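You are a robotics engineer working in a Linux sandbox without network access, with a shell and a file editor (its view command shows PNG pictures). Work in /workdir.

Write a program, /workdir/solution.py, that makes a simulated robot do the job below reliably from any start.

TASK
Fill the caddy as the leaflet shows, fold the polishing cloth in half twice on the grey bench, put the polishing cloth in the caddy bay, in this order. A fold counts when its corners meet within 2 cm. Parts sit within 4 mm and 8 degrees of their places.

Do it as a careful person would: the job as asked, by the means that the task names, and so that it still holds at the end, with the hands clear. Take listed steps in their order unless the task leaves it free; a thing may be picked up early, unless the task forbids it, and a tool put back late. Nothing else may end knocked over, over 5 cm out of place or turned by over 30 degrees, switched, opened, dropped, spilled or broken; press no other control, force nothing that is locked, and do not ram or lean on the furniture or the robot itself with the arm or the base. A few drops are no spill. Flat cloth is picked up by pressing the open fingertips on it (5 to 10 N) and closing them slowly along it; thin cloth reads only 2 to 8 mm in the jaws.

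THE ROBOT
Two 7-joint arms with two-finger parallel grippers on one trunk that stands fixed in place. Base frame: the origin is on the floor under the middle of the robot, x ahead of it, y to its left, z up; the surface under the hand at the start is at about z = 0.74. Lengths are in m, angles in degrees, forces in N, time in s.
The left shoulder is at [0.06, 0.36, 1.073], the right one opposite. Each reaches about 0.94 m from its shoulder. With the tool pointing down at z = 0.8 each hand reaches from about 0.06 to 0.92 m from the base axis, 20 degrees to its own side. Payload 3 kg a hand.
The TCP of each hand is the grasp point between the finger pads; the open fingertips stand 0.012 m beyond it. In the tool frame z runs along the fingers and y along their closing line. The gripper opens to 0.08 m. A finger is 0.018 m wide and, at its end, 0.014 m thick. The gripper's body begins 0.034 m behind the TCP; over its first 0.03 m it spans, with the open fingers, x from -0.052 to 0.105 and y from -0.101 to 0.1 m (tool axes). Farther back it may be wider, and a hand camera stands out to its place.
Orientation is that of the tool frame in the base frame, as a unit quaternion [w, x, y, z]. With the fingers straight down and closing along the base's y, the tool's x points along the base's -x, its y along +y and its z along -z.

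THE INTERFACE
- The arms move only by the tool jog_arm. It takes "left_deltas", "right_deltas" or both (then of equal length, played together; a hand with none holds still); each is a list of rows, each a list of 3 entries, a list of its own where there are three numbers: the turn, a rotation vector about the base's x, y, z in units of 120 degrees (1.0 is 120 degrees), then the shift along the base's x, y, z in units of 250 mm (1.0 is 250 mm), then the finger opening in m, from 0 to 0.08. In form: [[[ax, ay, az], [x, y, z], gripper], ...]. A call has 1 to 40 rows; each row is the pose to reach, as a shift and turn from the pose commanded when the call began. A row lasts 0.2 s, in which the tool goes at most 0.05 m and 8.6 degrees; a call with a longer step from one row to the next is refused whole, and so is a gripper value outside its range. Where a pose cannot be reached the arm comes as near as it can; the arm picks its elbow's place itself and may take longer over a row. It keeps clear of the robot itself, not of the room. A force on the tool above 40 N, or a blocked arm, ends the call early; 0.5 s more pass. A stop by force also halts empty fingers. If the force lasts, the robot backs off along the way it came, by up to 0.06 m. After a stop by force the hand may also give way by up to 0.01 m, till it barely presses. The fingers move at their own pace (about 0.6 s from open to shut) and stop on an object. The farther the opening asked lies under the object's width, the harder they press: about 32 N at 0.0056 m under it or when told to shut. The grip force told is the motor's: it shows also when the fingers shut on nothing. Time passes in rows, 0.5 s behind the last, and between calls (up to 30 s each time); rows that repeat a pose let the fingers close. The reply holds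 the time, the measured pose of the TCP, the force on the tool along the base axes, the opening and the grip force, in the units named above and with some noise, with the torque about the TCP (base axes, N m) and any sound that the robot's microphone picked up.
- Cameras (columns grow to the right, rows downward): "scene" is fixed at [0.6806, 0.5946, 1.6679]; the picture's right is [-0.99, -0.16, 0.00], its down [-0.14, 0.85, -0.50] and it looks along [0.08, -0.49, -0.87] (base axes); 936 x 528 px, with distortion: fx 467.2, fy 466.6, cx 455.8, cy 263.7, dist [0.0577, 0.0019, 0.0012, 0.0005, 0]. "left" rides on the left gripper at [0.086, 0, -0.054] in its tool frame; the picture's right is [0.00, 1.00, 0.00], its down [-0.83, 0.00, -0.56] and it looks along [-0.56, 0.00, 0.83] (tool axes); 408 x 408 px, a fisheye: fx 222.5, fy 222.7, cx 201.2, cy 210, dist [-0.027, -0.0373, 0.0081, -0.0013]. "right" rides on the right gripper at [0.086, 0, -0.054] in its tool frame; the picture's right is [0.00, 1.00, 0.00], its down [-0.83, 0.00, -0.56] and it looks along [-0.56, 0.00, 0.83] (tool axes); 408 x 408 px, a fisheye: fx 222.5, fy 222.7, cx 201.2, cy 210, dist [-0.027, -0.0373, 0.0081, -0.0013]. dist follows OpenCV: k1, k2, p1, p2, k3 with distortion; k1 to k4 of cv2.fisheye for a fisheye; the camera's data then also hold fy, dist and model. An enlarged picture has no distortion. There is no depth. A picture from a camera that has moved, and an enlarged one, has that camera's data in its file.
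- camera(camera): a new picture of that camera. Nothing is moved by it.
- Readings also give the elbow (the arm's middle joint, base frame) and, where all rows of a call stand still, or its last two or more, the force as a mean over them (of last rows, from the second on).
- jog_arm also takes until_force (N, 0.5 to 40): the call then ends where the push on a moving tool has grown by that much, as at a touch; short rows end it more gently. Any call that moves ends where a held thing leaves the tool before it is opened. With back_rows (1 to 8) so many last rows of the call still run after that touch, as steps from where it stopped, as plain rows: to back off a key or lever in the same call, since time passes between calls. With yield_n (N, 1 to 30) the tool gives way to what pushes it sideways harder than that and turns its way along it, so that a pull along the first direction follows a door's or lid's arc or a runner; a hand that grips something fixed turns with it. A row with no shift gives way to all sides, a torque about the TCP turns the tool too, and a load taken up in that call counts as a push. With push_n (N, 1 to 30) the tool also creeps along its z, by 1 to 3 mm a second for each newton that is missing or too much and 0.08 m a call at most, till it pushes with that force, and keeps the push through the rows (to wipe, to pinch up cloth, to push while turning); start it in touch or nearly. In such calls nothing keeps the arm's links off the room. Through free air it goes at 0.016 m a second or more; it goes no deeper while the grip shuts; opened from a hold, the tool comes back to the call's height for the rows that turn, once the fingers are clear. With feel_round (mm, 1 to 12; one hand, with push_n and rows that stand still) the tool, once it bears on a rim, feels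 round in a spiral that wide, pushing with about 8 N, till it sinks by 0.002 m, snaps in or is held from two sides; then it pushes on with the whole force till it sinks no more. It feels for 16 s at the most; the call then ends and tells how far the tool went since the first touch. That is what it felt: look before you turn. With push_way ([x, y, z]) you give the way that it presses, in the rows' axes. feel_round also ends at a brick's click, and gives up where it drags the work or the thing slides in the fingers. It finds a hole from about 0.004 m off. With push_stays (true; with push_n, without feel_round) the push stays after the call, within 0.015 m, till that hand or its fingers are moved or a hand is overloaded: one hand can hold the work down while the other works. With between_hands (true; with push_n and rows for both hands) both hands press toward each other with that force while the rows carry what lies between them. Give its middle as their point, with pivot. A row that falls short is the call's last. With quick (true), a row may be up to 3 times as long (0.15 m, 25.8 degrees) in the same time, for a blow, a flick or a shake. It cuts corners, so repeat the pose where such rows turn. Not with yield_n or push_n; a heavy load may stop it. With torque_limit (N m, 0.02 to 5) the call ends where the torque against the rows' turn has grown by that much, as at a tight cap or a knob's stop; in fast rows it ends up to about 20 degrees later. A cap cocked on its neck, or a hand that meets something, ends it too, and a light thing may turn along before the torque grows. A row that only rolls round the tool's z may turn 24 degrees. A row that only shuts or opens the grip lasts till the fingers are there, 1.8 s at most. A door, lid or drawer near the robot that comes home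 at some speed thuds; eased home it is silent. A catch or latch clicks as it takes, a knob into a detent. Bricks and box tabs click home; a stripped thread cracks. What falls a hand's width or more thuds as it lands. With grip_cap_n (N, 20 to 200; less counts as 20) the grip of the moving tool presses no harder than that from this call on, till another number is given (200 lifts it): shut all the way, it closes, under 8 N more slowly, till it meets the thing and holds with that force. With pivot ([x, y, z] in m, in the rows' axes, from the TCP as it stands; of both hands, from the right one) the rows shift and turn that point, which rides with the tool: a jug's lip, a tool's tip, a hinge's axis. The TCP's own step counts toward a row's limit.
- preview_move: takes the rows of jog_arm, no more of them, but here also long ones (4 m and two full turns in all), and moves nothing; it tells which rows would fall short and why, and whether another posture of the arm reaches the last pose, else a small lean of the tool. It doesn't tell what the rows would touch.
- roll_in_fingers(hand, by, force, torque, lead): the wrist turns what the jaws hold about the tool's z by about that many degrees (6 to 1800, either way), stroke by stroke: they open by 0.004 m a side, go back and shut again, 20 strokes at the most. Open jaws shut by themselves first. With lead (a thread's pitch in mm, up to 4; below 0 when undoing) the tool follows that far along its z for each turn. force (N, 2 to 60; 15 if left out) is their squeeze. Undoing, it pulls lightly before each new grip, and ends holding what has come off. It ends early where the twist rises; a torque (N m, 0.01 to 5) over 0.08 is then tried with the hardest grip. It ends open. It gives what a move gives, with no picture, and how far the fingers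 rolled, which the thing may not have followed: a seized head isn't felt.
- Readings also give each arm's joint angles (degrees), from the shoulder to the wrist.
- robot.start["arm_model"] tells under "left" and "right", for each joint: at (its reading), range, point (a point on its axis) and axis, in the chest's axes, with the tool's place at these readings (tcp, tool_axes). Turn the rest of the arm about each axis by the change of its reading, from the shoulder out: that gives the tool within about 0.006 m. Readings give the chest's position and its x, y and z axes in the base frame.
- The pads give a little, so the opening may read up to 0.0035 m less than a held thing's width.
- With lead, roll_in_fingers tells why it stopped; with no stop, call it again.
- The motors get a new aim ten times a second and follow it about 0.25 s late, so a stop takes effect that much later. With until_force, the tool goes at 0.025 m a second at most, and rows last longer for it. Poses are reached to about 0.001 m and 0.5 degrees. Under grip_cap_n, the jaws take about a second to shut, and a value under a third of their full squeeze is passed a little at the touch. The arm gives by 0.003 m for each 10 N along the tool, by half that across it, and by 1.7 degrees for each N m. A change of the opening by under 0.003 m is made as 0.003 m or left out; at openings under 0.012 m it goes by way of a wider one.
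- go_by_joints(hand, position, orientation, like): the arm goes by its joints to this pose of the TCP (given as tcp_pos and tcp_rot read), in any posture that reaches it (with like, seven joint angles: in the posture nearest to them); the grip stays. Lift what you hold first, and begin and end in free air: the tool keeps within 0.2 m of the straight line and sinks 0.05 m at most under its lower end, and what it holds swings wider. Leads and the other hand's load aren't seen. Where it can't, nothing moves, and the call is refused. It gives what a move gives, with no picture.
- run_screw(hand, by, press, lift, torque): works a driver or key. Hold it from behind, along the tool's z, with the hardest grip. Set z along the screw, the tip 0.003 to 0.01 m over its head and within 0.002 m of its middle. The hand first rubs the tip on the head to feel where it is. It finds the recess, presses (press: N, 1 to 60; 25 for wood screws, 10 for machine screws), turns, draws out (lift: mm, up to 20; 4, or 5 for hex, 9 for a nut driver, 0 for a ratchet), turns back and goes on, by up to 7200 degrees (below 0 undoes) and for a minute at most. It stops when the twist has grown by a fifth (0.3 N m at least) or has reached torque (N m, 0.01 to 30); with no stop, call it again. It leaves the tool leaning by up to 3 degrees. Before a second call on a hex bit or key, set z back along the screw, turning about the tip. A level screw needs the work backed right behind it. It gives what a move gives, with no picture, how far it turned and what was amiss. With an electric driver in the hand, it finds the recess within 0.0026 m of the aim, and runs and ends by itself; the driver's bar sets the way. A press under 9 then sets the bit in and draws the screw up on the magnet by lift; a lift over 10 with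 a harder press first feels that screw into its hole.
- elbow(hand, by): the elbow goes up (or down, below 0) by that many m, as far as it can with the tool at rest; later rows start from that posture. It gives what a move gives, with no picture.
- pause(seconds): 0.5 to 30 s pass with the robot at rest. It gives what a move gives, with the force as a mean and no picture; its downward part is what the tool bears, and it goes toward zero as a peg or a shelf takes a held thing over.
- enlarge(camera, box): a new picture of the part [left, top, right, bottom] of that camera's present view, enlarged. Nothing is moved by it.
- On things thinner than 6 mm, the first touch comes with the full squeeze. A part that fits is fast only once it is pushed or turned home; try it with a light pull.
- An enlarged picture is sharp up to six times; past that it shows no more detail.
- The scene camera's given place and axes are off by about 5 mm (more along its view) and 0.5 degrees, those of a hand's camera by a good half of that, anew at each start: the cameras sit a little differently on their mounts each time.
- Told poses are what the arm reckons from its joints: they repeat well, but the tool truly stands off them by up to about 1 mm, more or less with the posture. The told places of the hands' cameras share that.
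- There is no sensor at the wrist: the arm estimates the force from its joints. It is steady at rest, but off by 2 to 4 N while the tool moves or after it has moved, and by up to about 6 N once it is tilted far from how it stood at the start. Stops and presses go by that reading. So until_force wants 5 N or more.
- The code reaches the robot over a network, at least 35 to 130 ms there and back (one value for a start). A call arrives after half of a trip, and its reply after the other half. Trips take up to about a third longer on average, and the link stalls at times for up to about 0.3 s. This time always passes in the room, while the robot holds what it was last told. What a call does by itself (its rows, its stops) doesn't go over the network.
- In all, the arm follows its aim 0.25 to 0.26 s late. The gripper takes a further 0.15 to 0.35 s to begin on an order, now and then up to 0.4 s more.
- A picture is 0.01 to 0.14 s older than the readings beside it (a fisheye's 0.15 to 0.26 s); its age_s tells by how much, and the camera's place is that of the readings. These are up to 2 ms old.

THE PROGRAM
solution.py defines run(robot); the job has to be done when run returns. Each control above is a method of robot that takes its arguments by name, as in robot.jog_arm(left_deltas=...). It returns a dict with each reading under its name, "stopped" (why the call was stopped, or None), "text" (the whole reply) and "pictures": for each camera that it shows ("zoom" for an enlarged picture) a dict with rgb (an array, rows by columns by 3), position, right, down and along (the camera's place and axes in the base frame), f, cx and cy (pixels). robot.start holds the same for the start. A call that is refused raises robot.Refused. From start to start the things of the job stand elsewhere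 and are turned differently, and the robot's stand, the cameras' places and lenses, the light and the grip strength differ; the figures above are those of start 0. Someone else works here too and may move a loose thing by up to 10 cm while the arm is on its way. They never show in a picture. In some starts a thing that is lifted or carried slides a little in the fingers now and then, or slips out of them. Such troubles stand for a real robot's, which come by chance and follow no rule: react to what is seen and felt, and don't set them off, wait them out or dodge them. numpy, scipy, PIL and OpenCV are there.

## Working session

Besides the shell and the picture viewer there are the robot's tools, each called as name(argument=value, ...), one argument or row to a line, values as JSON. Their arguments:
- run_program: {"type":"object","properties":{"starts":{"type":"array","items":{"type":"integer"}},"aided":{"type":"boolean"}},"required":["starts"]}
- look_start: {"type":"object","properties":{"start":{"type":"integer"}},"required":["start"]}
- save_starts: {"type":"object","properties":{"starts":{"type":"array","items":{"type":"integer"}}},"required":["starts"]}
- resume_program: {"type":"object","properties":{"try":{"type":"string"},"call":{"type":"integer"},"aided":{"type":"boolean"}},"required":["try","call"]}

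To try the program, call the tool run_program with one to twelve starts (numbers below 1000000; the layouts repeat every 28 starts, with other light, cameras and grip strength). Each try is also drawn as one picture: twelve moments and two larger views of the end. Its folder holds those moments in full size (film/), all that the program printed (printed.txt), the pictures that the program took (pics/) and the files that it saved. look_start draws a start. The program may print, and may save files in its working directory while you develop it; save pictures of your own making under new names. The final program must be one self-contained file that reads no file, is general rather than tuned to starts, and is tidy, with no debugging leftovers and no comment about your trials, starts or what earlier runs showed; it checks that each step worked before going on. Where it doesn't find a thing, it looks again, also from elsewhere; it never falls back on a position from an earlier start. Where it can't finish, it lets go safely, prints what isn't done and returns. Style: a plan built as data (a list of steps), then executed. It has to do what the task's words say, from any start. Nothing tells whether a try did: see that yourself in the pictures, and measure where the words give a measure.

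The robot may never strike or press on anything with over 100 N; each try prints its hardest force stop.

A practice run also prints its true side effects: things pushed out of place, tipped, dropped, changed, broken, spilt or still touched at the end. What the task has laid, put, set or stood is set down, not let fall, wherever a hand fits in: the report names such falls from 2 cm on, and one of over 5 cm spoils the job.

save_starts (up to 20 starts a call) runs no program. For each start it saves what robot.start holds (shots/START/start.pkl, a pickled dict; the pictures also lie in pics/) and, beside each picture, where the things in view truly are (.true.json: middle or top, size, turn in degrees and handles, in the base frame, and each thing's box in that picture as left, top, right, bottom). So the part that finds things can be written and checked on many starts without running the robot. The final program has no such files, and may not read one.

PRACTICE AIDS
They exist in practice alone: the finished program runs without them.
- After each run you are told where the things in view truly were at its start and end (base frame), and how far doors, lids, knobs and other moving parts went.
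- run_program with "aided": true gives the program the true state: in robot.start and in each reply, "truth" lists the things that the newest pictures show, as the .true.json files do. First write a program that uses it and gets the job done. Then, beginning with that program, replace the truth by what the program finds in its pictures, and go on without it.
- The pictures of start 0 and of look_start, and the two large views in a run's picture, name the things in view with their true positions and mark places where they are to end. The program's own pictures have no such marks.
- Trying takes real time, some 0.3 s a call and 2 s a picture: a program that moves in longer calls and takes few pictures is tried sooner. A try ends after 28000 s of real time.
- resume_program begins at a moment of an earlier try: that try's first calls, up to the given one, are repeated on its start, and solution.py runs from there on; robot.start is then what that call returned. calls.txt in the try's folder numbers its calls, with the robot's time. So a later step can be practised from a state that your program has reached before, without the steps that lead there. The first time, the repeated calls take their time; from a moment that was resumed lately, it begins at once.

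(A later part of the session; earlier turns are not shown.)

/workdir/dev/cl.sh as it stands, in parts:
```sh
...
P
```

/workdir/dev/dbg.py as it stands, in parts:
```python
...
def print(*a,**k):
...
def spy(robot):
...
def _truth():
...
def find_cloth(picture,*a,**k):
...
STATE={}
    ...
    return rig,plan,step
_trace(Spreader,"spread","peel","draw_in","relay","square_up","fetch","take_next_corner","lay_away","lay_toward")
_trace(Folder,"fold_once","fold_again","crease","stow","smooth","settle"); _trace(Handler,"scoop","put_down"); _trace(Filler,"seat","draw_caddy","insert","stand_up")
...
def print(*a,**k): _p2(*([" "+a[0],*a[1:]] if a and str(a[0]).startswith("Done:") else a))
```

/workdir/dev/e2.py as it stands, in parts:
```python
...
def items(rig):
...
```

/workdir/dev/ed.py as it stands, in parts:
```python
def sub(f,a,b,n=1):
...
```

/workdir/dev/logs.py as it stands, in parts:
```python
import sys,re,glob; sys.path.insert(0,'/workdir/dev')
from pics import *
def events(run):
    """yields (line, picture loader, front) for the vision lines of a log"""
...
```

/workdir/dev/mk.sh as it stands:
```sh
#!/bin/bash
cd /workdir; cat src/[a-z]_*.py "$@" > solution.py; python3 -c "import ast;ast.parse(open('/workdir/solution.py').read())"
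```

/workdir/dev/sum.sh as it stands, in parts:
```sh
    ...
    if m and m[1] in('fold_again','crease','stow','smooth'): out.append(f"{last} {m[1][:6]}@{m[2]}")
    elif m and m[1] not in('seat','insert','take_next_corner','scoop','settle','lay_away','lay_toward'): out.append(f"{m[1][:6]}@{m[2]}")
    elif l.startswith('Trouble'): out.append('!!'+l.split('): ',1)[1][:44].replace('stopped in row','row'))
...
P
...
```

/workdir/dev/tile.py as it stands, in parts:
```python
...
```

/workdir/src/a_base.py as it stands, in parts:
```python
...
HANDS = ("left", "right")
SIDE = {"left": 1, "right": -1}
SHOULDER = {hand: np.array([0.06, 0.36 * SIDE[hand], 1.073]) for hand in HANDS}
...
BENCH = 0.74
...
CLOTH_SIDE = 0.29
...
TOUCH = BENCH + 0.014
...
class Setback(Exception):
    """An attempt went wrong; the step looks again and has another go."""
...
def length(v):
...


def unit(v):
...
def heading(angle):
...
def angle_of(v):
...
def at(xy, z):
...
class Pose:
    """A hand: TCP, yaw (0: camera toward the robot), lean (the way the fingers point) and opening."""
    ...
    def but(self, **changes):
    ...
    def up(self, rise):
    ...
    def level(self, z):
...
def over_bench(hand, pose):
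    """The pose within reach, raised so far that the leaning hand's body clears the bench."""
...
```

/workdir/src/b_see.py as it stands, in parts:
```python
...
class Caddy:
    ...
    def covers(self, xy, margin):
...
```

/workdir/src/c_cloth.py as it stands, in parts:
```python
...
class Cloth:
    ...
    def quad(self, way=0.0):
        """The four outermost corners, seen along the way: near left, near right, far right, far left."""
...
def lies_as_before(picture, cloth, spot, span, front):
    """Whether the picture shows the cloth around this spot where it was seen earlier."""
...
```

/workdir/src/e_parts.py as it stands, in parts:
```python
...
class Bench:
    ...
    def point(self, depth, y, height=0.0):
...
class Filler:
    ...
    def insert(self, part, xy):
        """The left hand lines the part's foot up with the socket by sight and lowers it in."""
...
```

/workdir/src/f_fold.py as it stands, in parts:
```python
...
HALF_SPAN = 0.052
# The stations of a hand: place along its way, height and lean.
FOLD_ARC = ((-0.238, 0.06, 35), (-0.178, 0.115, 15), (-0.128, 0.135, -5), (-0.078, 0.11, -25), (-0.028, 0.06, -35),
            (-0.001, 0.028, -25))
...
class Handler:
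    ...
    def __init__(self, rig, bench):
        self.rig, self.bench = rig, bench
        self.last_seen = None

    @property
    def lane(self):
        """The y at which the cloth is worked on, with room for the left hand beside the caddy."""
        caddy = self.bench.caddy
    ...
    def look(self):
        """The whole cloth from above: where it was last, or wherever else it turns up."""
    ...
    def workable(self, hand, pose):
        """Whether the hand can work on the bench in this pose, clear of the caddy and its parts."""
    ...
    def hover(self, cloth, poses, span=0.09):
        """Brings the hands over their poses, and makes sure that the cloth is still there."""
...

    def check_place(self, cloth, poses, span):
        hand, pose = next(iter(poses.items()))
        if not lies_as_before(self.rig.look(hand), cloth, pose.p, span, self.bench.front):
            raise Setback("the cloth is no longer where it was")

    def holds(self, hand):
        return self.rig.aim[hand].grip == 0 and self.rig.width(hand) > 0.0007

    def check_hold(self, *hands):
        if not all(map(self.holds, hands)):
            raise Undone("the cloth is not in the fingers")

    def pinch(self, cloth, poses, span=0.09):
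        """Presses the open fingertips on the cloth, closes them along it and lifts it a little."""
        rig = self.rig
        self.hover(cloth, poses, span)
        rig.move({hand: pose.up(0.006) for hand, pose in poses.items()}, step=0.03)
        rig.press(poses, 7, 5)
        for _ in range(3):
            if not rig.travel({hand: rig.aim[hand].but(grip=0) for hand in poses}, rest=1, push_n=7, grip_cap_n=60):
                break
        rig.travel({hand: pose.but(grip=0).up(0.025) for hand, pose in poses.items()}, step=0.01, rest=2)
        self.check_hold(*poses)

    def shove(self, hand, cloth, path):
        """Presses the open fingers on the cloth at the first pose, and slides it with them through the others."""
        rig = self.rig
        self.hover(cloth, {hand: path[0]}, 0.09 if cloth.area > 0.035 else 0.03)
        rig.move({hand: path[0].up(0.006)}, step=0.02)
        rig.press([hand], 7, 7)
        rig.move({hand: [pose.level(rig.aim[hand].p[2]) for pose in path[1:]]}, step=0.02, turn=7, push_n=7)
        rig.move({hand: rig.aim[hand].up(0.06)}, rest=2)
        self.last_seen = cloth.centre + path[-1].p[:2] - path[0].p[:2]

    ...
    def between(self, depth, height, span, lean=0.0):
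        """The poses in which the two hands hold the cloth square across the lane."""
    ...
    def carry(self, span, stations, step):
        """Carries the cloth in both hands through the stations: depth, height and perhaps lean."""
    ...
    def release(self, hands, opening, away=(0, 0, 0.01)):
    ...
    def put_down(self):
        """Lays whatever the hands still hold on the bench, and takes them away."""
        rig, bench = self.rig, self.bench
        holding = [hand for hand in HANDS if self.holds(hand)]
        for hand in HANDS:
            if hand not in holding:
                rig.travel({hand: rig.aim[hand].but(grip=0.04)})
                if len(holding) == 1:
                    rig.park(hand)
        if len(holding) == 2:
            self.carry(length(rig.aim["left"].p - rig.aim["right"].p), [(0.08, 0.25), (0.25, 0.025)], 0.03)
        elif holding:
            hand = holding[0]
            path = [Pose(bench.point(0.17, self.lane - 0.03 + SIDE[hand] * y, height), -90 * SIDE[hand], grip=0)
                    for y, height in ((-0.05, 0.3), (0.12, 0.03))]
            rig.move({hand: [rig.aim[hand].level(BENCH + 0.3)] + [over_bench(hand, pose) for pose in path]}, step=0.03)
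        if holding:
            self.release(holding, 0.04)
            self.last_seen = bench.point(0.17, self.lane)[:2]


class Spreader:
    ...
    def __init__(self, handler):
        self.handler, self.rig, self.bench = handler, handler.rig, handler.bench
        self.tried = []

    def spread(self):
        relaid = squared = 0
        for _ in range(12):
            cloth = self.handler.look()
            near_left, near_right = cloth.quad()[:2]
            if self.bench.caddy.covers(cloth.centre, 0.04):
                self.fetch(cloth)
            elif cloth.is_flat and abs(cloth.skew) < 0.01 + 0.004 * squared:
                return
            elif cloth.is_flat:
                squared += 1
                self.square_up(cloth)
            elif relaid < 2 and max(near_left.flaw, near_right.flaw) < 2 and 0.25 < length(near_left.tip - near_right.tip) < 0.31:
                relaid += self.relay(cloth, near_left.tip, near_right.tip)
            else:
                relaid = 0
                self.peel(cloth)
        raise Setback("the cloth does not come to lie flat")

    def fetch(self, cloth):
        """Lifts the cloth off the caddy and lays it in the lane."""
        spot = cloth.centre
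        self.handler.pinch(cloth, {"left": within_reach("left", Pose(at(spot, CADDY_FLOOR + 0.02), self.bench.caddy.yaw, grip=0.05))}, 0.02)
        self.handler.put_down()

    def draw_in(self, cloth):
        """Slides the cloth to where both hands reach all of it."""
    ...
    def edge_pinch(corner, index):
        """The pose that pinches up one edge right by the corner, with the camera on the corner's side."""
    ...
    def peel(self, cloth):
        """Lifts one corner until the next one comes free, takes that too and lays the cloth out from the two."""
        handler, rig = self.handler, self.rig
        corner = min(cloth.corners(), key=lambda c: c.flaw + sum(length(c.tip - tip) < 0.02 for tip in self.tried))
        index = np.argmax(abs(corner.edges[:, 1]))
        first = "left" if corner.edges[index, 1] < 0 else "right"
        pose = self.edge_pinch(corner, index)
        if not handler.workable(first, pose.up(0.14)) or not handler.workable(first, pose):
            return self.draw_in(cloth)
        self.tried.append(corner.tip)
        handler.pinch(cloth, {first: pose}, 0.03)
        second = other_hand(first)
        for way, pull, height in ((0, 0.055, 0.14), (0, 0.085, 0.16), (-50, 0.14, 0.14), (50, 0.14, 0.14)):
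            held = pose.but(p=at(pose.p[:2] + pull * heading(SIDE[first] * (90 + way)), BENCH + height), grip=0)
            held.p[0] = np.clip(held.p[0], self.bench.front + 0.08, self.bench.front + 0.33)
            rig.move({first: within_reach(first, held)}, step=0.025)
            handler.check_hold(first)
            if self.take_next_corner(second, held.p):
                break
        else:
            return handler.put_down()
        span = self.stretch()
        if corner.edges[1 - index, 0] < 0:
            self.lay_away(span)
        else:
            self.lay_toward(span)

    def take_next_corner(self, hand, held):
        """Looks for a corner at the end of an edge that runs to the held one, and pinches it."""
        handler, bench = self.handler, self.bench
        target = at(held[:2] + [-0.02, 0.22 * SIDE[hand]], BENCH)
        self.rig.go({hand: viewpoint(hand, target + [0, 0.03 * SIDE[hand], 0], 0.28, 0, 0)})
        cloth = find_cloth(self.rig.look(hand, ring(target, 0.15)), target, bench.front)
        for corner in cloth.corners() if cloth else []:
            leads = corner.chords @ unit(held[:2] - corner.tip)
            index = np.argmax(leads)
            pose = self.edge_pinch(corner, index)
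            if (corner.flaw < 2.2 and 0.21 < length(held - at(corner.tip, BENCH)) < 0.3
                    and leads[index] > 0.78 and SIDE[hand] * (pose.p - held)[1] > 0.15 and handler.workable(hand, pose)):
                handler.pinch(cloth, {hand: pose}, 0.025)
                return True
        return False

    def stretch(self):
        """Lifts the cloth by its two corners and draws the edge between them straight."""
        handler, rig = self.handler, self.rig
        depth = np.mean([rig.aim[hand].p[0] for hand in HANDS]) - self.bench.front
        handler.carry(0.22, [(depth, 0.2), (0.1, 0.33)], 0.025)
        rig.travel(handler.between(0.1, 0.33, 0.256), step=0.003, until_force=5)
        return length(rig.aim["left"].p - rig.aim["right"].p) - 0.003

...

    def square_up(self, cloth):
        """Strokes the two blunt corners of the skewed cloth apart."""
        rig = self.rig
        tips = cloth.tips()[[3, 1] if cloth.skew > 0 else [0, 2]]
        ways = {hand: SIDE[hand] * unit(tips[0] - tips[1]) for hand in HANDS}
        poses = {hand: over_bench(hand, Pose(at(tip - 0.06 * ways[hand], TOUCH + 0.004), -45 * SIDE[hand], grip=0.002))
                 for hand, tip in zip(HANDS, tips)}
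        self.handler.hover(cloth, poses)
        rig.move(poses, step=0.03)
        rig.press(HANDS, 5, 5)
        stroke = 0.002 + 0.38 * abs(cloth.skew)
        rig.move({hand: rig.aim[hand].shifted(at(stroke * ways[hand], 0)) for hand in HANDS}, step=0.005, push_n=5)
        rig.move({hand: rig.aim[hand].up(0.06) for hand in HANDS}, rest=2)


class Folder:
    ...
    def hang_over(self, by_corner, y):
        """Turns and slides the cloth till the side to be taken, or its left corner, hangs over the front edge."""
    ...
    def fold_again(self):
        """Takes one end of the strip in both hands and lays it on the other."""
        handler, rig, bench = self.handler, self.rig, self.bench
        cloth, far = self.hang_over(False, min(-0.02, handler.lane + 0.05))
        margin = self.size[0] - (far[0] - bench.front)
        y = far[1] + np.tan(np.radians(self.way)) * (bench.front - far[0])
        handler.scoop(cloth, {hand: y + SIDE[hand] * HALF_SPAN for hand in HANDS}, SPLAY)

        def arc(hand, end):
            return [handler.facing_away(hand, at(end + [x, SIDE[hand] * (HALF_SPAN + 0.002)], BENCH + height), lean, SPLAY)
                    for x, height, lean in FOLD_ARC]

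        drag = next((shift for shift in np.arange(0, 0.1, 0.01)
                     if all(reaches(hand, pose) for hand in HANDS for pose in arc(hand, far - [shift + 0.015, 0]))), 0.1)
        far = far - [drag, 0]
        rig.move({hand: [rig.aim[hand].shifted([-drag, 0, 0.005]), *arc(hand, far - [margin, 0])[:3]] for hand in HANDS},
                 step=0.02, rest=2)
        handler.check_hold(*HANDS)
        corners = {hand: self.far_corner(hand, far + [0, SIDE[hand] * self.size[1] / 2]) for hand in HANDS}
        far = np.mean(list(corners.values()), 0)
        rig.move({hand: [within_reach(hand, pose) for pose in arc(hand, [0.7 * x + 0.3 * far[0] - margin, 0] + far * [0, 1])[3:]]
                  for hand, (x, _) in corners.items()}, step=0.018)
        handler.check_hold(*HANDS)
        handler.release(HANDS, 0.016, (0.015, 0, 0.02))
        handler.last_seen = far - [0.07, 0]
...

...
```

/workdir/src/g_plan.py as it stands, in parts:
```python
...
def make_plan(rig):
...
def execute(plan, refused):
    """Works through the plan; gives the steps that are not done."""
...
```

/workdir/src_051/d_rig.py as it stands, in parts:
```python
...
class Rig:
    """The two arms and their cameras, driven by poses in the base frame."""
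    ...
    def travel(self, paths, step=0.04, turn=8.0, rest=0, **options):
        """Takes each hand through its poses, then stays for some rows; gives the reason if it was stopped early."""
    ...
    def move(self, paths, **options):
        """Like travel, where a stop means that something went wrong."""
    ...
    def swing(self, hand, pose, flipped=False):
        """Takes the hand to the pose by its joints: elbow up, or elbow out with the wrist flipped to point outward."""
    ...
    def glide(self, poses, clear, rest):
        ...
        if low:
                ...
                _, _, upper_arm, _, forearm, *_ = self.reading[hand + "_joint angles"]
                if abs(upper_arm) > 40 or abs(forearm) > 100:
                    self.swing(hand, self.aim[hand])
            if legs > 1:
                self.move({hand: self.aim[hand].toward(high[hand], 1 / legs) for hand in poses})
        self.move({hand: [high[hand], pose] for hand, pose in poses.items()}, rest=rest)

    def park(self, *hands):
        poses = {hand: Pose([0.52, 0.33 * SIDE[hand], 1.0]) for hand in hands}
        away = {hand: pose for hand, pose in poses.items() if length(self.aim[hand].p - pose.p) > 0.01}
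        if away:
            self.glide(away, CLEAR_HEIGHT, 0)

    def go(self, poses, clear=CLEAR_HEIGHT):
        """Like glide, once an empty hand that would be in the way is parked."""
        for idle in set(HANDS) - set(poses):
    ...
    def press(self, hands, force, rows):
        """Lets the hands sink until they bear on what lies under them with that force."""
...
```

```bash
cd /workdir; cp -r src src_054; cat > /tmp/e6.py <<'E'
import sys; sys.path.insert(0,'/workdir/dev')
from ed import *
sub('d_rig.py','''                if abs(upper_arm) > 40 or abs(forearm) > 100:
                    self.swing(hand, self.aim[hand])
''','''                if abs(forearm) > 100 or abs(upper_arm) > 40 and length((self.aim[hand].p - SHOULDER[hand])[:2]) > 0.45:
                    self.swing(hand, self.aim[hand])
''')
sub('d_rig.py','''        self.move({hand: [high[hand], pose] for hand, pose in poses.items()}, rest=rest)
''','''        self.move({hand: [high[hand], pose] for hand, pose in poses.items()}, rest=rest)
        for hand in poses:
            self.tuck_elbow(hand)

    def tuck_elbow(self, hand):
        """Raises an elbow that stands out to the side, where a wall may be."""
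        if SIDE[hand] * self.reading[hand + "_elbow"][1] > max(0.385, SIDE[hand] * self.aim[hand].p[1] + 0.03):
            with suppress(self.robot.Refused):
                self.reading = self.robot.elbow(hand=hand, by=0.05)
''')
sub('f_fold.py','''        self.last_seen = None

    @property
    def lane''','''        self.last_seen = None
        self.doubted = None    # the cloth's middle when it last seemed to have moved

    @property
    def lane''')
between('f_fold.py','    def check_place','    def holds','''    def check_place(self, cloth, poses, span):
        """A tall heap looks different from near by; one that a second look found unmoved passes."""
        if self.doubted is not None and length(cloth.centre - self.doubted) < 0.004:
            return
        hand, pose = next(iter(poses.items()))
        if not lies_as_before(self.rig.look(hand), cloth, pose.p, span, self.bench.front):
            self.doubted = cloth.centre
            raise Setback("the cloth is no longer where it was")

''')
between('f_fold.py','    def pinch','    def shove','''    def pinch(self, cloth, poses, span=0.09):
        """Presses the open fingertips on the cloth, closes them along it and lifts it a little."""
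        rig, empty = self.rig, poses
        self.hover(cloth, poses, span)
        for force in (7, 9, 10):
            rig.move({hand: [rig.aim[hand].but(grip=pose.grip), pose.up(0.006)] for hand, pose in empty.items()}, step=0.03)
            rig.press(empty, force, 7)
            for _ in range(3):
                if not rig.travel({hand: rig.aim[hand].but(grip=0) for hand in empty}, rest=1, push_n=force, grip_cap_n=60):
                    break
            rig.travel({hand: pose.but(grip=0).up(0.025) for hand, pose in empty.items()}, step=0.01, rest=2)
            empty = {hand: pose for hand, pose in poses.items() if not self.holds(hand)}
            if not empty:
                return
        rig.move({hand: pose.but(grip=0).up(0.006) for hand, pose in poses.items()}, step=0.01)
        self.release(poses, 0.03)
        raise Setback("the fingers come up without the cloth")

''')
between('f_fold.py','''            path = [Pose(bench.point(0.17, self.lane - 0.03''','''        if holding:
            self.release''','''            path = [Pose(bench.point(0.17, self.lane - 0.02 + SIDE[hand] * y, height), -90 * SIDE[hand], grip=0)
                    for y, height in ((-0.14, 0.42), (0.14, 0.14), (0.16, 0.03))]
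            rig.move({hand: [over_bench(hand, pose) for pose in (rig.aim[hand].level(BENCH + 0.42), *path)]}, step=0.03)
''')
between('f_fold.py','''        self.tried = []''','''    def fetch''','''        self.tried = []
        self.free_side = 180    # the way from the side that hung free when the cloth was last laid out

    def spread(self):
        relaid = squared = 0
        for laid in range(16):
            cloth = self.handler.look()
            smooth = cloth.is_flat and max(corner.flaw for corner in cloth.quad()) < 1.65 + 0.1 * laid
            if self.bench.caddy.covers(cloth.centre, 0.04):
                self.fetch(cloth)
            elif smooth and abs(cloth.skew) < 0.01 + 0.004 * squared:
                return
            elif smooth:
                squared += 1
                self.square_up(cloth)
            elif relaid < 5 and any(self.relay(cloth, way) for way in (self.free_side, 180 - self.free_side)):
                relaid += 1
            else:
                relaid = 0
                self.peel(cloth)
        raise Setback("the cloth does not come to lie flat")

''')
sub('f_fold.py','''        corner = min(cloth.corners(), key=lambda c: c.flaw + sum(length(c.tip - tip) < 0.02 for tip in self.tried))
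''','''        corner = min(cloth.corners() or cloth.quad(), key=lambda c: c.flaw - 6 * length(c.tip - cloth.centre)
                     + sum(length(c.tip - tip) < 0.02 for tip in self.tried))
''')
between('f_fold.py','''        span = self.stretch()''','''    def take_next_corner''','''        self.lay_out(away=corner.edges[1 - index, 0] < 0)

''')
between('f_fold.py','    def stretch','    def square_up','''    def lay_out(self, away):
        """Lifts the cloth by two corners, draws the edge between them straight and trails the cloth on to the bench."""
        handler, rig = self.handler, self.rig
        depth = np.mean([rig.aim[hand].p[0] for hand in HANDS]) - self.bench.front
        handler.carry(0.22, [(depth, 0.2), (0.1, 0.33)], 0.025)
        rig.travel(handler.between(0.1, 0.33, 0.256), step=0.003, until_force=5)
        handler.carry(length(rig.aim["left"].p - rig.aim["right"].p) - 0.003, LAY_AWAY if away else LAY_TOWARD, 0.03)
        handler.release(HANDS, 0.036)
        handler.last_seen = self.bench.point(0.19 if away else 0.13, handler.lane)[:2]
        self.free_side = 0 if away else 180

    def relay(self, cloth, way):
        """Lays the cloth out anew from its near corners (way 0) or its far ones (180); false if they are not fit."""
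        corners = dict(zip(HANDS, sorted(cloth.quad(way)[:2], key=lambda corner: -corner.tip[1])))
        across = corners["left"].tip - corners["right"].tip
        if (cloth.area < 0.6 * CLOTH_SIDE ** 2 or not 0.255 < length(across) < 0.315
                or max(corner.flaw for corner in corners.values()) > 2.4):
            return False
        inward = heading(angle_of(across) - 90 + way)
        poses = {hand: self.edge_pinch(replace(corner, edges=np.array([-SIDE[hand] * unit(across), inward])), 0)
                 for hand, corner in corners.items()}
        if all(self.handler.workable(hand, pose) for hand, pose in poses.items()):
            self.handler.pinch(cloth, poses, 0.04)
            self.lay_out(away=way == 180)
        else:
            self.draw_in(cloth)
        return True

''')
sub('f_fold.py','''# The stations of a hand: place along its way, height and lean.
''','''# The stations of a hand: place along its way, height and perhaps lean.
LAY_AWAY = ((0.02, 0.32), (0.17, 0.13), (0.285, 0.04), (0.32, 0.018))
LAY_TOWARD = ((0.33, 0.32), (0.17, 0.13), (0.02, 0.04), (-0.03, 0.018))
''')
sub('f_fold.py',"self.hang_over(False, min(-0.02, handler.lane + 0.05))","self.hang_over(False, min(0, handler.lane + 0.07))")
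E
python3 /tmp/e6.py; sed -i 's/"lay_away","lay_toward"/"lay_out"/' dev/dbg.py; sed -i "s/'lay_away','lay_toward'/'lay_out'/" dev/sum.sh; dev/mk.sh; cat > /tmp/fl2.py <<'E'
import sys,re; sys.path.insert(0,'/workdir/dev')
from logs import *
import glob
for run in sorted(glob.glob('/workdir/runs/05[24]_*')):
    L=open(run+'/log.txt').read(); first=int(re.search(r'== square_up at call (\d+)',L)[1]); calls=[int(c) for c in re.findall(r'== peel at call (\d+)',L) if int(c)<first]; out=[]
    for l,get,front,f,nx in events(run):
        m=re.search(r'cloth c(\d+) whole True.*tips (\[\[.*?\]\])',l)
        if m and int(m[1]) in calls:
            c=find_cloth(get(),np.mean(eval(m[2]),0)/1000,front); T=np.array(eval(re.search(r'TRUE (\[\[.*?\]\])',nx)[1]))[:,:2]/1000
            out.append(' '.join(f"{'T' if length(T-k.tip).min()<0.012 else 'x'}{length(T-k.tip).argmin()}:{k.flaw:.1f}/{k.flaw-6*length(k.tip-c.centre):.1f}" for k in c.corners()[:3]))
    print(run.split('_')[-1],' | '.join(out))
E
cd /tmp; python3 /tmp/fl2.py
```

```text
start13 T3:0.6/0.1 x0:1.9/1.4 x1:2.5/1.7
start14 T3:0.7/0.1 x0:1.6/1.0 T2:2.3/1.5
start19 T3:0.7/0.1 x0:1.5/1.0 x1:1.8/1.1
start2 T3:0.7/0.1 x0:1.7/1.2 T2:2.2/1.5
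start22 T3:0.6/0.0 x1:2.0/1.3 T2:2.6/1.8
start3 T3:0.7/0.1 x0:1.9/1.3 x1:2.0/1.3
start4 T3:0.7/0.1 x1:2.1/1.4 x2:2.3/1.6
start6 T3:0.6/0.0 x0:1.5/1.0 T2:2.4/1.7
start112 T3:0.7/0.1 x0:1.4/0.8 T2:2.2/1.4 | T3:0.7/0.1 T2:2.0/1.2 x1:2.2/1.4
start113 T3:0.6/0.1 x1:2.1/1.4 x2:2.2/1.5 | T3:0.6/0.0 T2:1.6/0.8 x2:2.1/1.3
start117 T3:0.8/0.2 x1:1.2/0.5 x2:2.0/1.3 | T3:0.7/0.1 x1:2.0/1.2 T2:2.4/1.6
start119 T3:0.7/0.1 x0:1.6/1.0 x1:1.9/1.2
start120 T3:0.6/0.1 x0:1.5/1.0 T2:2.3/1.5
start121 T3:0.7/0.1 x0:2.1/1.6 x1:2.4/1.7 | T3:0.6/0.0 x2:2.7/2.0 T2:2.8/2.1
start122 T3:0.7/0.1 x0:2.2/1.6 x1:2.2/1.5
start123 T3:0.6/-0.0 x0:1.6/1.0 T2:2.3/1.5
start124 T3:0.7/0.1 x0:1.5/0.9 x1:2.1/1.3
start127 T3:0.9/0.3 x0:1.0/0.2 T2:1.1/0.4 | T3:0.6/-0.1 x1:0.9/0.2 T2:0.9/0.2
start128 T3:0.7/0.1 x1:2.2/1.5 x2:2.3/1.6
start129 T3:0.7/0.1 x0:1.5/1.0 x1:2.1/1.4
```

```bash
cd /workdir; for r in runs/054_*; do echo -n "$(basename $r | cut -c10-):$(grep -o 'real=[0-9]*' $r/log.txt | tail -1 | cut -c6-)@$(stat -c %y $r/log.txt | cut -c12-16) "; done; echo; cat > dev/t8.py <<'E'
_run=run
def run(robot):
    """parts, spread, then a deliberate mess (kind by the random light), then the rest"""
    rig=Rig(spy(robot)); plan=make_plan(rig); h=STATE["Handler"]; kind=int(robot.start["pictures"]["left"]["f"]*1000)%3
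    execute(plan[:(5,6,7)[kind]],robot.Refused); print("KIND",kind)
    if kind==0:
        c=h.look(); h.pinch(c,{"right":Pose(at(c.centre+[0,-0.11],TOUCH),90,grip=0.044)}); h.put_down()
    left=execute(plan[4:6],robot.Refused); print("left",[s.task for s in left]); print(_truth()[1][-40:],"calls",SPY.n)
E
dev/mk.sh dev/dbg.py dev/t8.py
```

```text
112:1145@23:32 113:1084@23:32 117:1013@23:31 119:1034@23:31 120:1034@23:30 121:1060@23:31 122:1121@23:32 123:1021@23:31 124:1045@23:31 127:4289@00:25 128:1007@23:30 129:1056@23:31 
```

run_program(
  starts=[140,142,144,152,155,162],
  aided=true,
)

```text
start 140: the program ran to its end; ended at 881 s after 502 calls; force stops 8, the hardest at 52 N; side effects: cc cloth on the floor; picture: runs/055_start140/film.png
truly, at the start (base frame, m): care caddy middle [0.741, 0.37, 0.752], turned -88.0 degrees; pocket spray middle [0.738, -0.225, 0.789], turned -90.0 degrees; swab tube middle [0.83, -0.212, 0.776], turned -110.0 degrees; dusting brush middle [0.634, -0.246, 0.781], turned -89.0 degrees; polishing cloth middle [0.741, 0.036, 0.755], its own corners [[0.773, 0.102, 0.746], [0.71, 0.059, 0.741], [0.699, -0.083, 0.741], [0.845, 0.063, 0.741]], 25% lying open; grey bench top [0.938, 0.125, 0.74], turned -90.0 degrees; caddy bay top [0.713, 0.369, 0.744], turned -88.0 degrees
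truly, at the end (base frame, m): care caddy middle [0.741, 0.37, 0.752], turned -88.0 degrees; pocket spray middle [0.836, 0.439, 0.793], turned -28.0 degrees; swab tube middle [0.839, 0.37, 0.78], turned -54.0 degrees; dusting brush middle [0.841, 0.306, 0.785], turned -59.0 degrees; polishing cloth middle [0.499, -0.06, 0.011], its own corners [[0.449, -0.015, 0.024], [0.49, -0.199, 0.01], [0.357, -0.005, 0.008], [0.601, 0.035, 0.007]], 41% lying open; grey bench top [0.938, 0.125, 0.74], turned -90.0 degrees; caddy bay top [0.713, 0.369, 0.744], turned -88.0 degrees
KIND 2
Trouble (spread the cloth out): stopped in row 3 (right hand): the force on the tool passed its limit at 44 N (the readings are from after the stop); the commanded pose is now the measured one
Trouble (spread the cloth out): stopped in row 5 (right hand): the force on the tool passed its limit at 40 N (the readings are from after the stop); the commanded pose is now the measured one
Trouble (spread the cloth out): stopped in row 7 (right hand): the force on the tool passed its limit at 52 N (the readings are from after the stop); the commanded pose is now the measured one
Trouble (spread the cloth out): stopped in row 7 (right hand): the force on the tool passed its limit at 40 N (the readings are from after the stop); the commanded pose is now the measured one
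Trouble (spread the cloth out): stopped in row 8 (right hand): the force on the tool passed its limit at 40 N (the readings are from after the stop); the commanded pose is now the measured one
Trouble (spread the cloth out): stopped in row 9 (right hand): the force on the tool passed its limit at 45 N (the readings are from after the stop); the commanded pose is now the measured one
Trouble (spread the cloth out): stopped in row 9 (right hand): the force on the tool passed its limit at 40 N (the readings are from after the stop); the commanded pose is now the measured one
Trouble (spread the cloth out): stopped in row 9 (right hand): the force on the tool passed its limit at 40 N (the readings are from after the stop); the commanded pose is now the measured one
left ['spread the cloth out', 'fold the cloth in half']
47, 161] diag 94,259 fold1 235 worst 259 calls 502

start 142: the program ran to its end; ended at 1439 s after 816 calls; force stops 0; side effects: none; picture: runs/055_start142/film.png
truly, at the start (base frame, m): care caddy middle [0.683, 0.342, 0.752], turned 178.0 degrees; pocket spray middle [0.538, -0.225, 0.789], turned -90.0 degrees; swab tube middle [0.615, -0.199, 0.776], turned -89.0 degrees; dusting brush middle [0.434, -0.253, 0.781], turned -110.0 degrees; polishing cloth middle [0.541, 0.036, 0.755], its own corners [[0.573, 0.102, 0.746], [0.51, 0.059, 0.741], [0.499, -0.083, 0.741], [0.645, 0.063, 0.741]], 25% lying open; grey bench top [0.738, 0.125, 0.74], turned -90.0 degrees; caddy bay top [0.684, 0.37, 0.744], turned 178.0 degrees; care caddy leaflet middle [0.946, 0.163, 0.873], turned -82.0 degrees
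truly, at the end (base frame, m): care caddy middle [0.683, 0.342, 0.752], turned 178.0 degrees; pocket spray middle [0.745, 0.242, 0.793], turned -24.0 degrees; swab tube middle [0.675, 0.244, 0.78], turned -24.0 degrees; dusting brush middle [0.611, 0.246, 0.785], turned -47.0 degrees; polishing cloth middle [0.582, -0.014, 0.746], its own corners [[0.639, -0.165, 0.741], [0.447, -0.117, 0.768], [0.487, 0.159, 0.741], [0.595, 0.09, 0.747]], 73% lying open; grey bench top [0.738, 0.125, 0.74], turned -90.0 degrees; caddy bay top [0.684, 0.37, 0.744], turned 178.0 degrees; care caddy leaflet middle [0.946, 0.163, 0.873], turned -82.0 degrees
KIND 2
Trouble (spread the cloth out): the cloth is no longer where it was
Trouble (spread the cloth out): the cloth is no longer where it was
Trouble (spread the cloth out): the cloth is no longer where it was
Trouble (spread the cloth out): the cloth is no longer where it was
Trouble (spread the cloth out): the cloth is no longer where it was
Trouble (spread the cloth out): the cloth is no longer where it was
Trouble (spread the cloth out): the cloth is no longer where it was
Trouble (spread the cloth out): the cloth is no longer where it was
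left ['spread the cloth out', 'fold the cloth in half']
8, 259] diag 358,255 fold1 200 worst 358 calls 816

start 144: the program ran to its end; ended at 782 s after 454 calls; force stops 0; side effects: none; picture: runs/055_start144/film.png
truly, at the start (base frame, m): care caddy middle [0.783, 0.377, 0.752], turned 89.0 degrees; pocket spray middle [0.638, -0.275, 0.789], turned -90.0 degrees; swab tube middle [0.739, -0.257, 0.776], turned -97.0 degrees; dusting brush middle [0.523, -0.277, 0.781], turned -110.0 degrees; polishing cloth middle [0.641, -0.014, 0.755], its own corners [[0.673, 0.052, 0.746], [0.61, 0.009, 0.741], [0.599, -0.133, 0.741], [0.745, 0.013, 0.741]], 25% lying open; grey bench top [0.838, 0.075, 0.74], turned -90.0 degrees; caddy bay top [0.811, 0.377, 0.744], turned 89.0 degrees
truly, at the end (base frame, m): care caddy middle [0.783, 0.377, 0.752], turned 89.0 degrees; pocket spray middle [0.683, 0.313, 0.793], turned -33.0 degrees; swab tube middle [0.684, 0.383, 0.78], turned -34.0 degrees; dusting brush middle [0.686, 0.447, 0.785], turned -25.0 degrees; polishing cloth middle [0.564, -0.042, 0.743], its own corners [[0.499, -0.191, 0.741], [0.497, -0.183, 0.742], [0.496, 0.103, 0.755], [0.495, 0.104, 0.746]], 51% lying open; grey bench top [0.838, 0.075, 0.74], turned -90.0 degrees; caddy bay top [0.811, 0.377, 0.744], turned 89.0 degrees
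KIND 2
Trouble (spread the cloth out): the cloth is no longer where it was
left []
, 9, 295] diag 294,287 fold1 9 worst 295 calls 454

start 152: the program ran to its end; ended at 608 s after 350 calls; force stops 0; side effects: none; picture: runs/055_start152/film.png
truly, at the start (base frame, m): care caddy middle [0.586, 0.401, 0.752], turned -89.0 degrees; pocket spray middle [0.588, -0.225, 0.789], turned -90.0 degrees; swab tube middle [0.684, -0.216, 0.776], turned -70.0 degrees; dusting brush middle [0.479, -0.218, 0.781], turned -70.0 degrees; polishing cloth middle [0.591, 0.036, 0.755], its own corners [[0.623, 0.102, 0.746], [0.56, 0.059, 0.741], [0.549, -0.083, 0.741], [0.695, 0.063, 0.741]], 25% lying open; grey bench top [0.788, 0.125, 0.74], turned -90.0 degrees; caddy bay top [0.558, 0.401, 0.744], turned -89.0 degrees
truly, at the end (base frame, m): care caddy middle [0.586, 0.401, 0.752], turned -89.0 degrees; pocket spray middle [0.682, 0.469, 0.793], turned -10.0 degrees; swab tube middle [0.683, 0.398, 0.78], turned 5.0 degrees; dusting brush middle [0.684, 0.335, 0.785], turned -17.0 degrees; polishing cloth middle [0.513, -0.04, 0.742], its own corners [[0.443, -0.188, 0.742], [0.448, 0.109, 0.741], [0.444, 0.108, 0.741], [0.447, -0.187, 0.744]], 53% lying open; grey bench top [0.788, 0.125, 0.74], turned -90.0 degrees; caddy bay top [0.558, 0.401, 0.744], turned -89.0 degrees
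KIND 2
left []
, 295, 5] diag 296,296 fold1 5 worst 297 calls 350

start 155: the program ran to its end; ended at 1203 s after 686 calls; force stops 8, the hardest at 55 N; side effects: cc cloth on the floor; picture: runs/055_start155/film.png
truly, at the start (base frame, m): care caddy middle [0.854, 0.251, 0.752], turned -9.0 degrees; pocket spray middle [0.738, -0.225, 0.789], turned -90.0 degrees; swab tube middle [0.831, -0.225, 0.776], turned -90.0 degrees; dusting brush middle [0.627, -0.216, 0.781], turned -68.0 degrees; polishing cloth middle [0.739, 0.04, 0.754], its own corners [[0.771, 0.109, 0.741], [0.704, 0.051, 0.741], [0.688, -0.073, 0.741], [0.853, 0.072, 0.741]], 28% lying open; grey bench top [0.938, 0.125, 0.74], turned -90.0 degrees; caddy bay top [0.85, 0.223, 0.744], turned -9.0 degrees
truly, at the end (base frame, m): care caddy middle [0.812, 0.252, 0.752], turned -9.0 degrees; pocket spray middle [0.762, 0.358, 0.793], turned -35.0 degrees; swab tube middle [0.832, 0.347, 0.78], turned -6.0 degrees; dusting brush middle [0.894, 0.338, 0.785], turned 3.0 degrees; polishing cloth middle [0.551, 0.005, 0.008], its own corners [[0.504, 0.09, 0.002], [0.57, -0.097, 0.006], [0.439, -0.11, 0.005], [0.541, 0.16, 0.013]], 43% lying open; grey bench top [0.938, 0.125, 0.74], turned -90.0 degrees; caddy bay top [0.808, 0.224, 0.744], turned -9.0 degrees
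KIND 2
Trouble (spread the cloth out): stopped in row 3 (right hand): the force on the tool passed its limit at 40 N (the readings are from after the stop); the commanded pose is now the measured one
Trouble (spread the cloth out): stopped in row 4 (right hand): the force on the tool passed its limit at 55 N (the readings are from after the stop); the commanded pose is now the measured one
Trouble (spread the cloth out): stopped in row 6 (right hand): the force on the tool passed its limit at 49 N (the readings are from after the stop); the commanded pose is now the measured one
Trouble (spread the cloth out): stopped in row 6 (left hand): the force on the tool passed its limit at 40 N (the readings are from after the stop); the commanded pose is now the measured one
Trouble (spread the cloth out): stopped in row 7 (left hand): the force on the tool passed its limit at 44 N (the readings are from after the stop); the commanded pose is now the measured one
Trouble (spread the cloth out): stopped in row 7 (left hand): the force on the tool passed its limit at 40 N (the readings are from after the stop); the commanded pose is now the measured one
Trouble (spread the cloth out): stopped in row 7 (left hand): the force on the tool passed its limit at 40 N (the readings are from after the stop); the commanded pose is now the measured one
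Trouble (spread the cloth out): stopped in row 7 (left hand): the force on the tool passed its limit at 40 N (the readings are from after the stop); the commanded pose is now the measured one
left ['spread the cloth out', 'fold the cloth in half']
89, 80] diag 210,259 fold1 132 worst 289 calls 686

start 162: the program ran to its end; ended at 358 s after 236 calls; force stops 0; side effects: none; picture: runs/055_start162/film.png
truly, at the start (base frame, m): care caddy middle [0.601, 0.253, 0.752], turned 5.0 degrees; pocket spray middle [0.488, -0.275, 0.789], turned -90.0 degrees; swab tube middle [0.578, -0.275, 0.776], turned -90.0 degrees; dusting brush middle [0.4, -0.246, 0.781], turned -101.0 degrees; polishing cloth middle [0.491, -0.014, 0.755], its own corners [[0.523, 0.052, 0.746], [0.46, 0.009, 0.741], [0.449, -0.133, 0.741], [0.595, 0.013, 0.741]], 25% lying open; grey bench top [0.688, 0.075, 0.74], turned -90.0 degrees; caddy bay top [0.603, 0.225, 0.744], turned 5.0 degrees; care caddy leaflet middle [0.893, 0.155, 0.873], turned -81.0 degrees
truly, at the end (base frame, m): care caddy middle [0.601, 0.253, 0.752], turned 5.0 degrees; pocket spray middle [0.525, 0.344, 0.793], turned -3.0 degrees; swab tube middle [0.595, 0.351, 0.78], turned -1.0 degrees; dusting brush middle [0.659, 0.357, 0.785], turned -20.0 degrees; polishing cloth middle [0.486, -0.056, 0.741], its own corners [[0.344, 0.1, 0.741], [0.337, -0.193, 0.742], [0.623, -0.209, 0.741], [0.632, 0.084, 0.742]], 99% lying open; grey bench top [0.688, 0.075, 0.74], turned -90.0 degrees; caddy bay top [0.603, 0.225, 0.744], turned 5.0 degrees; care caddy leaflet middle [0.893, 0.155, 0.873], turned -81.0 degrees
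Trouble (fold the cloth in half): the cloth lies out of reach
Trouble (fold the cloth in half): the cloth lies out of reach
Trouble (fold the cloth in half): the cloth lies out of reach
Trouble (fold the cloth in half): the cloth lies out of reach
KIND 2
Trouble (fold the cloth in half): the cloth lies out of reach
Trouble (fold the cloth in half): the cloth lies out of reach
Trouble (fold the cloth in half): the cloth lies out of reach
Trouble (fold the cloth in half): the cloth lies out of reach
left ['spread the cloth out', 'fold the cloth in half']
3, 288] diag 416,405 fold1 288 worst 416 calls 236
```

```bash
cd /workdir; cat > dev/whole.sh <<'E'
#!/bin/bash
# whole.sh run from to : files of whole views
grep -o "cloth c[0-9]* whole True" /workdir/runs/$1/log.txt | awk -v r=$1 -v a=${2:-0} -v b=${3:-9999} '{n=substr($2,2)+0; if(n>=a&&n<=b) print "/workdir/runs/" r "/" $2 ".png"}'
E
chmod +x dev/whole.sh; for s in 140 155 142 144 152; do N=$(grep "== spread" runs/055_start$s/log.txt | sed -n 2p | awk '{print $5}'); echo "## $s $(dev/cl.sh 055_start$s $N 9999 | sed 's/=take_next_corner@[0-9]* ([c0-9]*)/n/g; s/ |T top.* w=[0-9]*//; s/ \[.*sk-\?[0-9]*//; s/@[0-9]*//g; s/A0.0/A/; s/the cloth is no longer where it was/moved/; s/stopped in row.*passed/FORCE/' | tr '\n' ' ' | cut -c1-1300)"; done; python3 dev/tile.py out/a.png 8 235 $(dev/whole.sh 055_start140 285 | head -12) $(dev/whole.sh 055_start155 290 | head -20) $(dev/whole.sh 055_start144 255 | head -10) $(dev/whole.sh 055_start152 255 | head -6)
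```

```text
## 140  c264 A244 =spread c266 A245 =relay =relay =peel n =lay_out (c303) c305 A392 =relay =relay =peel n n n n =put_down c336 A322 =relay =relay =peel n n n n =put_down c364 A338 =relay =relay =peel n n =take_next_corner c379 A605 n =put_down c392 A311 =relay =relay =peel n =lay_out c425 A040 =relay =relay =peel =draw_in !!FORCE  =put_down =spread c435 A041 =relay =relay =peel =draw_in !!FORCE  =put_down =spread c445 A040 =relay =relay =peel =draw_in !!FORCE  =put_down =spread c455 A041 =relay =relay =peel =draw_in !!FORCE  =put_down =spread c465 A040 =relay =relay =peel =draw_in !!FORCE  =put_down =spread c475 A040 =relay =relay =peel =draw_in !!FORCE  =put_down =spread c485 A041 =relay =relay =peel =draw_in !!FORCE  =put_down =spread c495 A040 =relay =relay =peel =draw_in !!FORCE  =put_down 
## 155  c301 A231 =spread c303 A232 =relay =relay =peel n =lay_out c333 A320 =relay =relay =peel =draw_in c342 A319 =relay =relay =peel n =lay_out c370 A492 =relay =relay =peel n n n n =put_down c398 A308 =relay =relay =peel n =take_next_corner c411 A373 n n =put_down c427 A310 =relay =relay =peel n n n n =put_down c457 A309 =relay =relay =peel n n n n =put_down c487 A304 =relay =relay =peel n n =take_next_corner c505 A450 n =put_down c518 A268 =relay =relay =peel =draw_in c527 A289 =relay =relay =peel n n n n =put_down c556 A261 =relay =relay =peel n n n n =lay_out c600 A039 =relay =relay =peel =draw_in !!FORCE  =put_down =spread c610 A043 =relay =relay =peel =draw_in !!FORCE  =put_down =spread c620 A043 =relay =relay =peel =draw_in !!FORCE  =put_down =spread c630 A043 =relay =relay =peel =draw_in !!FORCE i =put_down =spread c642 A043 =relay =relay =peel =draw_in !!FORCE i =put_down =spread c654 A043 =relay =relay =peel =draw_in !!FORCE i =put_down =spread c666 A043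 =relay =relay =peel =draw_in !!FORCE i =put_down =spread c678 A043 =relay =relay =peel =draw_in !!FORCE i =put_down 
## 142  c252 A230 =spread c254 A230 =relay =relay =peel n n n n =put_down c283 A200 =relay =relay =peel n n n n =put_down c312 A245 =relay =relay =peel !!moved =put_down =spread c321 A240 =relay =relay =peel n n n n =put_down c352 A204 =relay =relay =peel n n n n =put_down c381 A268 =relay =relay =peel !!moved =put_down =spread c390 A265 =relay =relay =peel !!moved =put_down =spread c401 A265 =relay =relay =peel n n n n =put_down c429 A228 =relay =relay =peel !!moved =put_down =spread c438 A221 =relay =relay =peel n =lay_out c468 A420 =relay =relay =peel n =lay_out c498 A808 =relay =relay =lay_out c517 A810 =relay =lay_out c536 A635 =relay =lay_out c556 A812 =relay =lay_out c575 A620 =relay =lay_out c594 A831 =peel n n n n =put_down c625 A350 =relay =relay =peel !!moved =put_down =spread c634 A349 =relay =relay =peel n =lay_out c662 A692 =relay =relay =lay_out c681 A688 =relay =relay !!moved =put_down =spread c694 A685 =relay =relay =lay_out c712 A670 =relay =relay =lay_out c730 A659 =relay =relay =lay_out c748 A661 =relay =relay =lay_out c766 A657 =relay =relay =lay_out c784 A667 =peel !!moved =put_down =spread c793 A664 =relay =relay =lay_out c811 A679 =relay =relay !!moved =put_down 
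## 144  c247 A232 =spread c249 A231 =relay =relay =peel n =lay_out c278 A388 =relay =relay =peel =draw_in c287 A393 =relay =relay =peel n n n n =put_down c317 A273 =relay =relay =peel !!moved =put_down =spread c328 A272 =relay =relay =peel n n n n =lay_out c366 A539 =relay =lay_out c385 A853 =relay =lay_out c404 A727 =relay =lay_out c423 A864 =square_up c434 A886 =fold_once c436 A886 c454 A460 
## 152  c250 A231 =spread c252 A232 =relay =relay =peel n =lay_out c282 A276 =relay =relay =peel n =lay_out c311 A690 =relay =lay_out c330 A875 =fold_once c332 A876 c350 A462 
```

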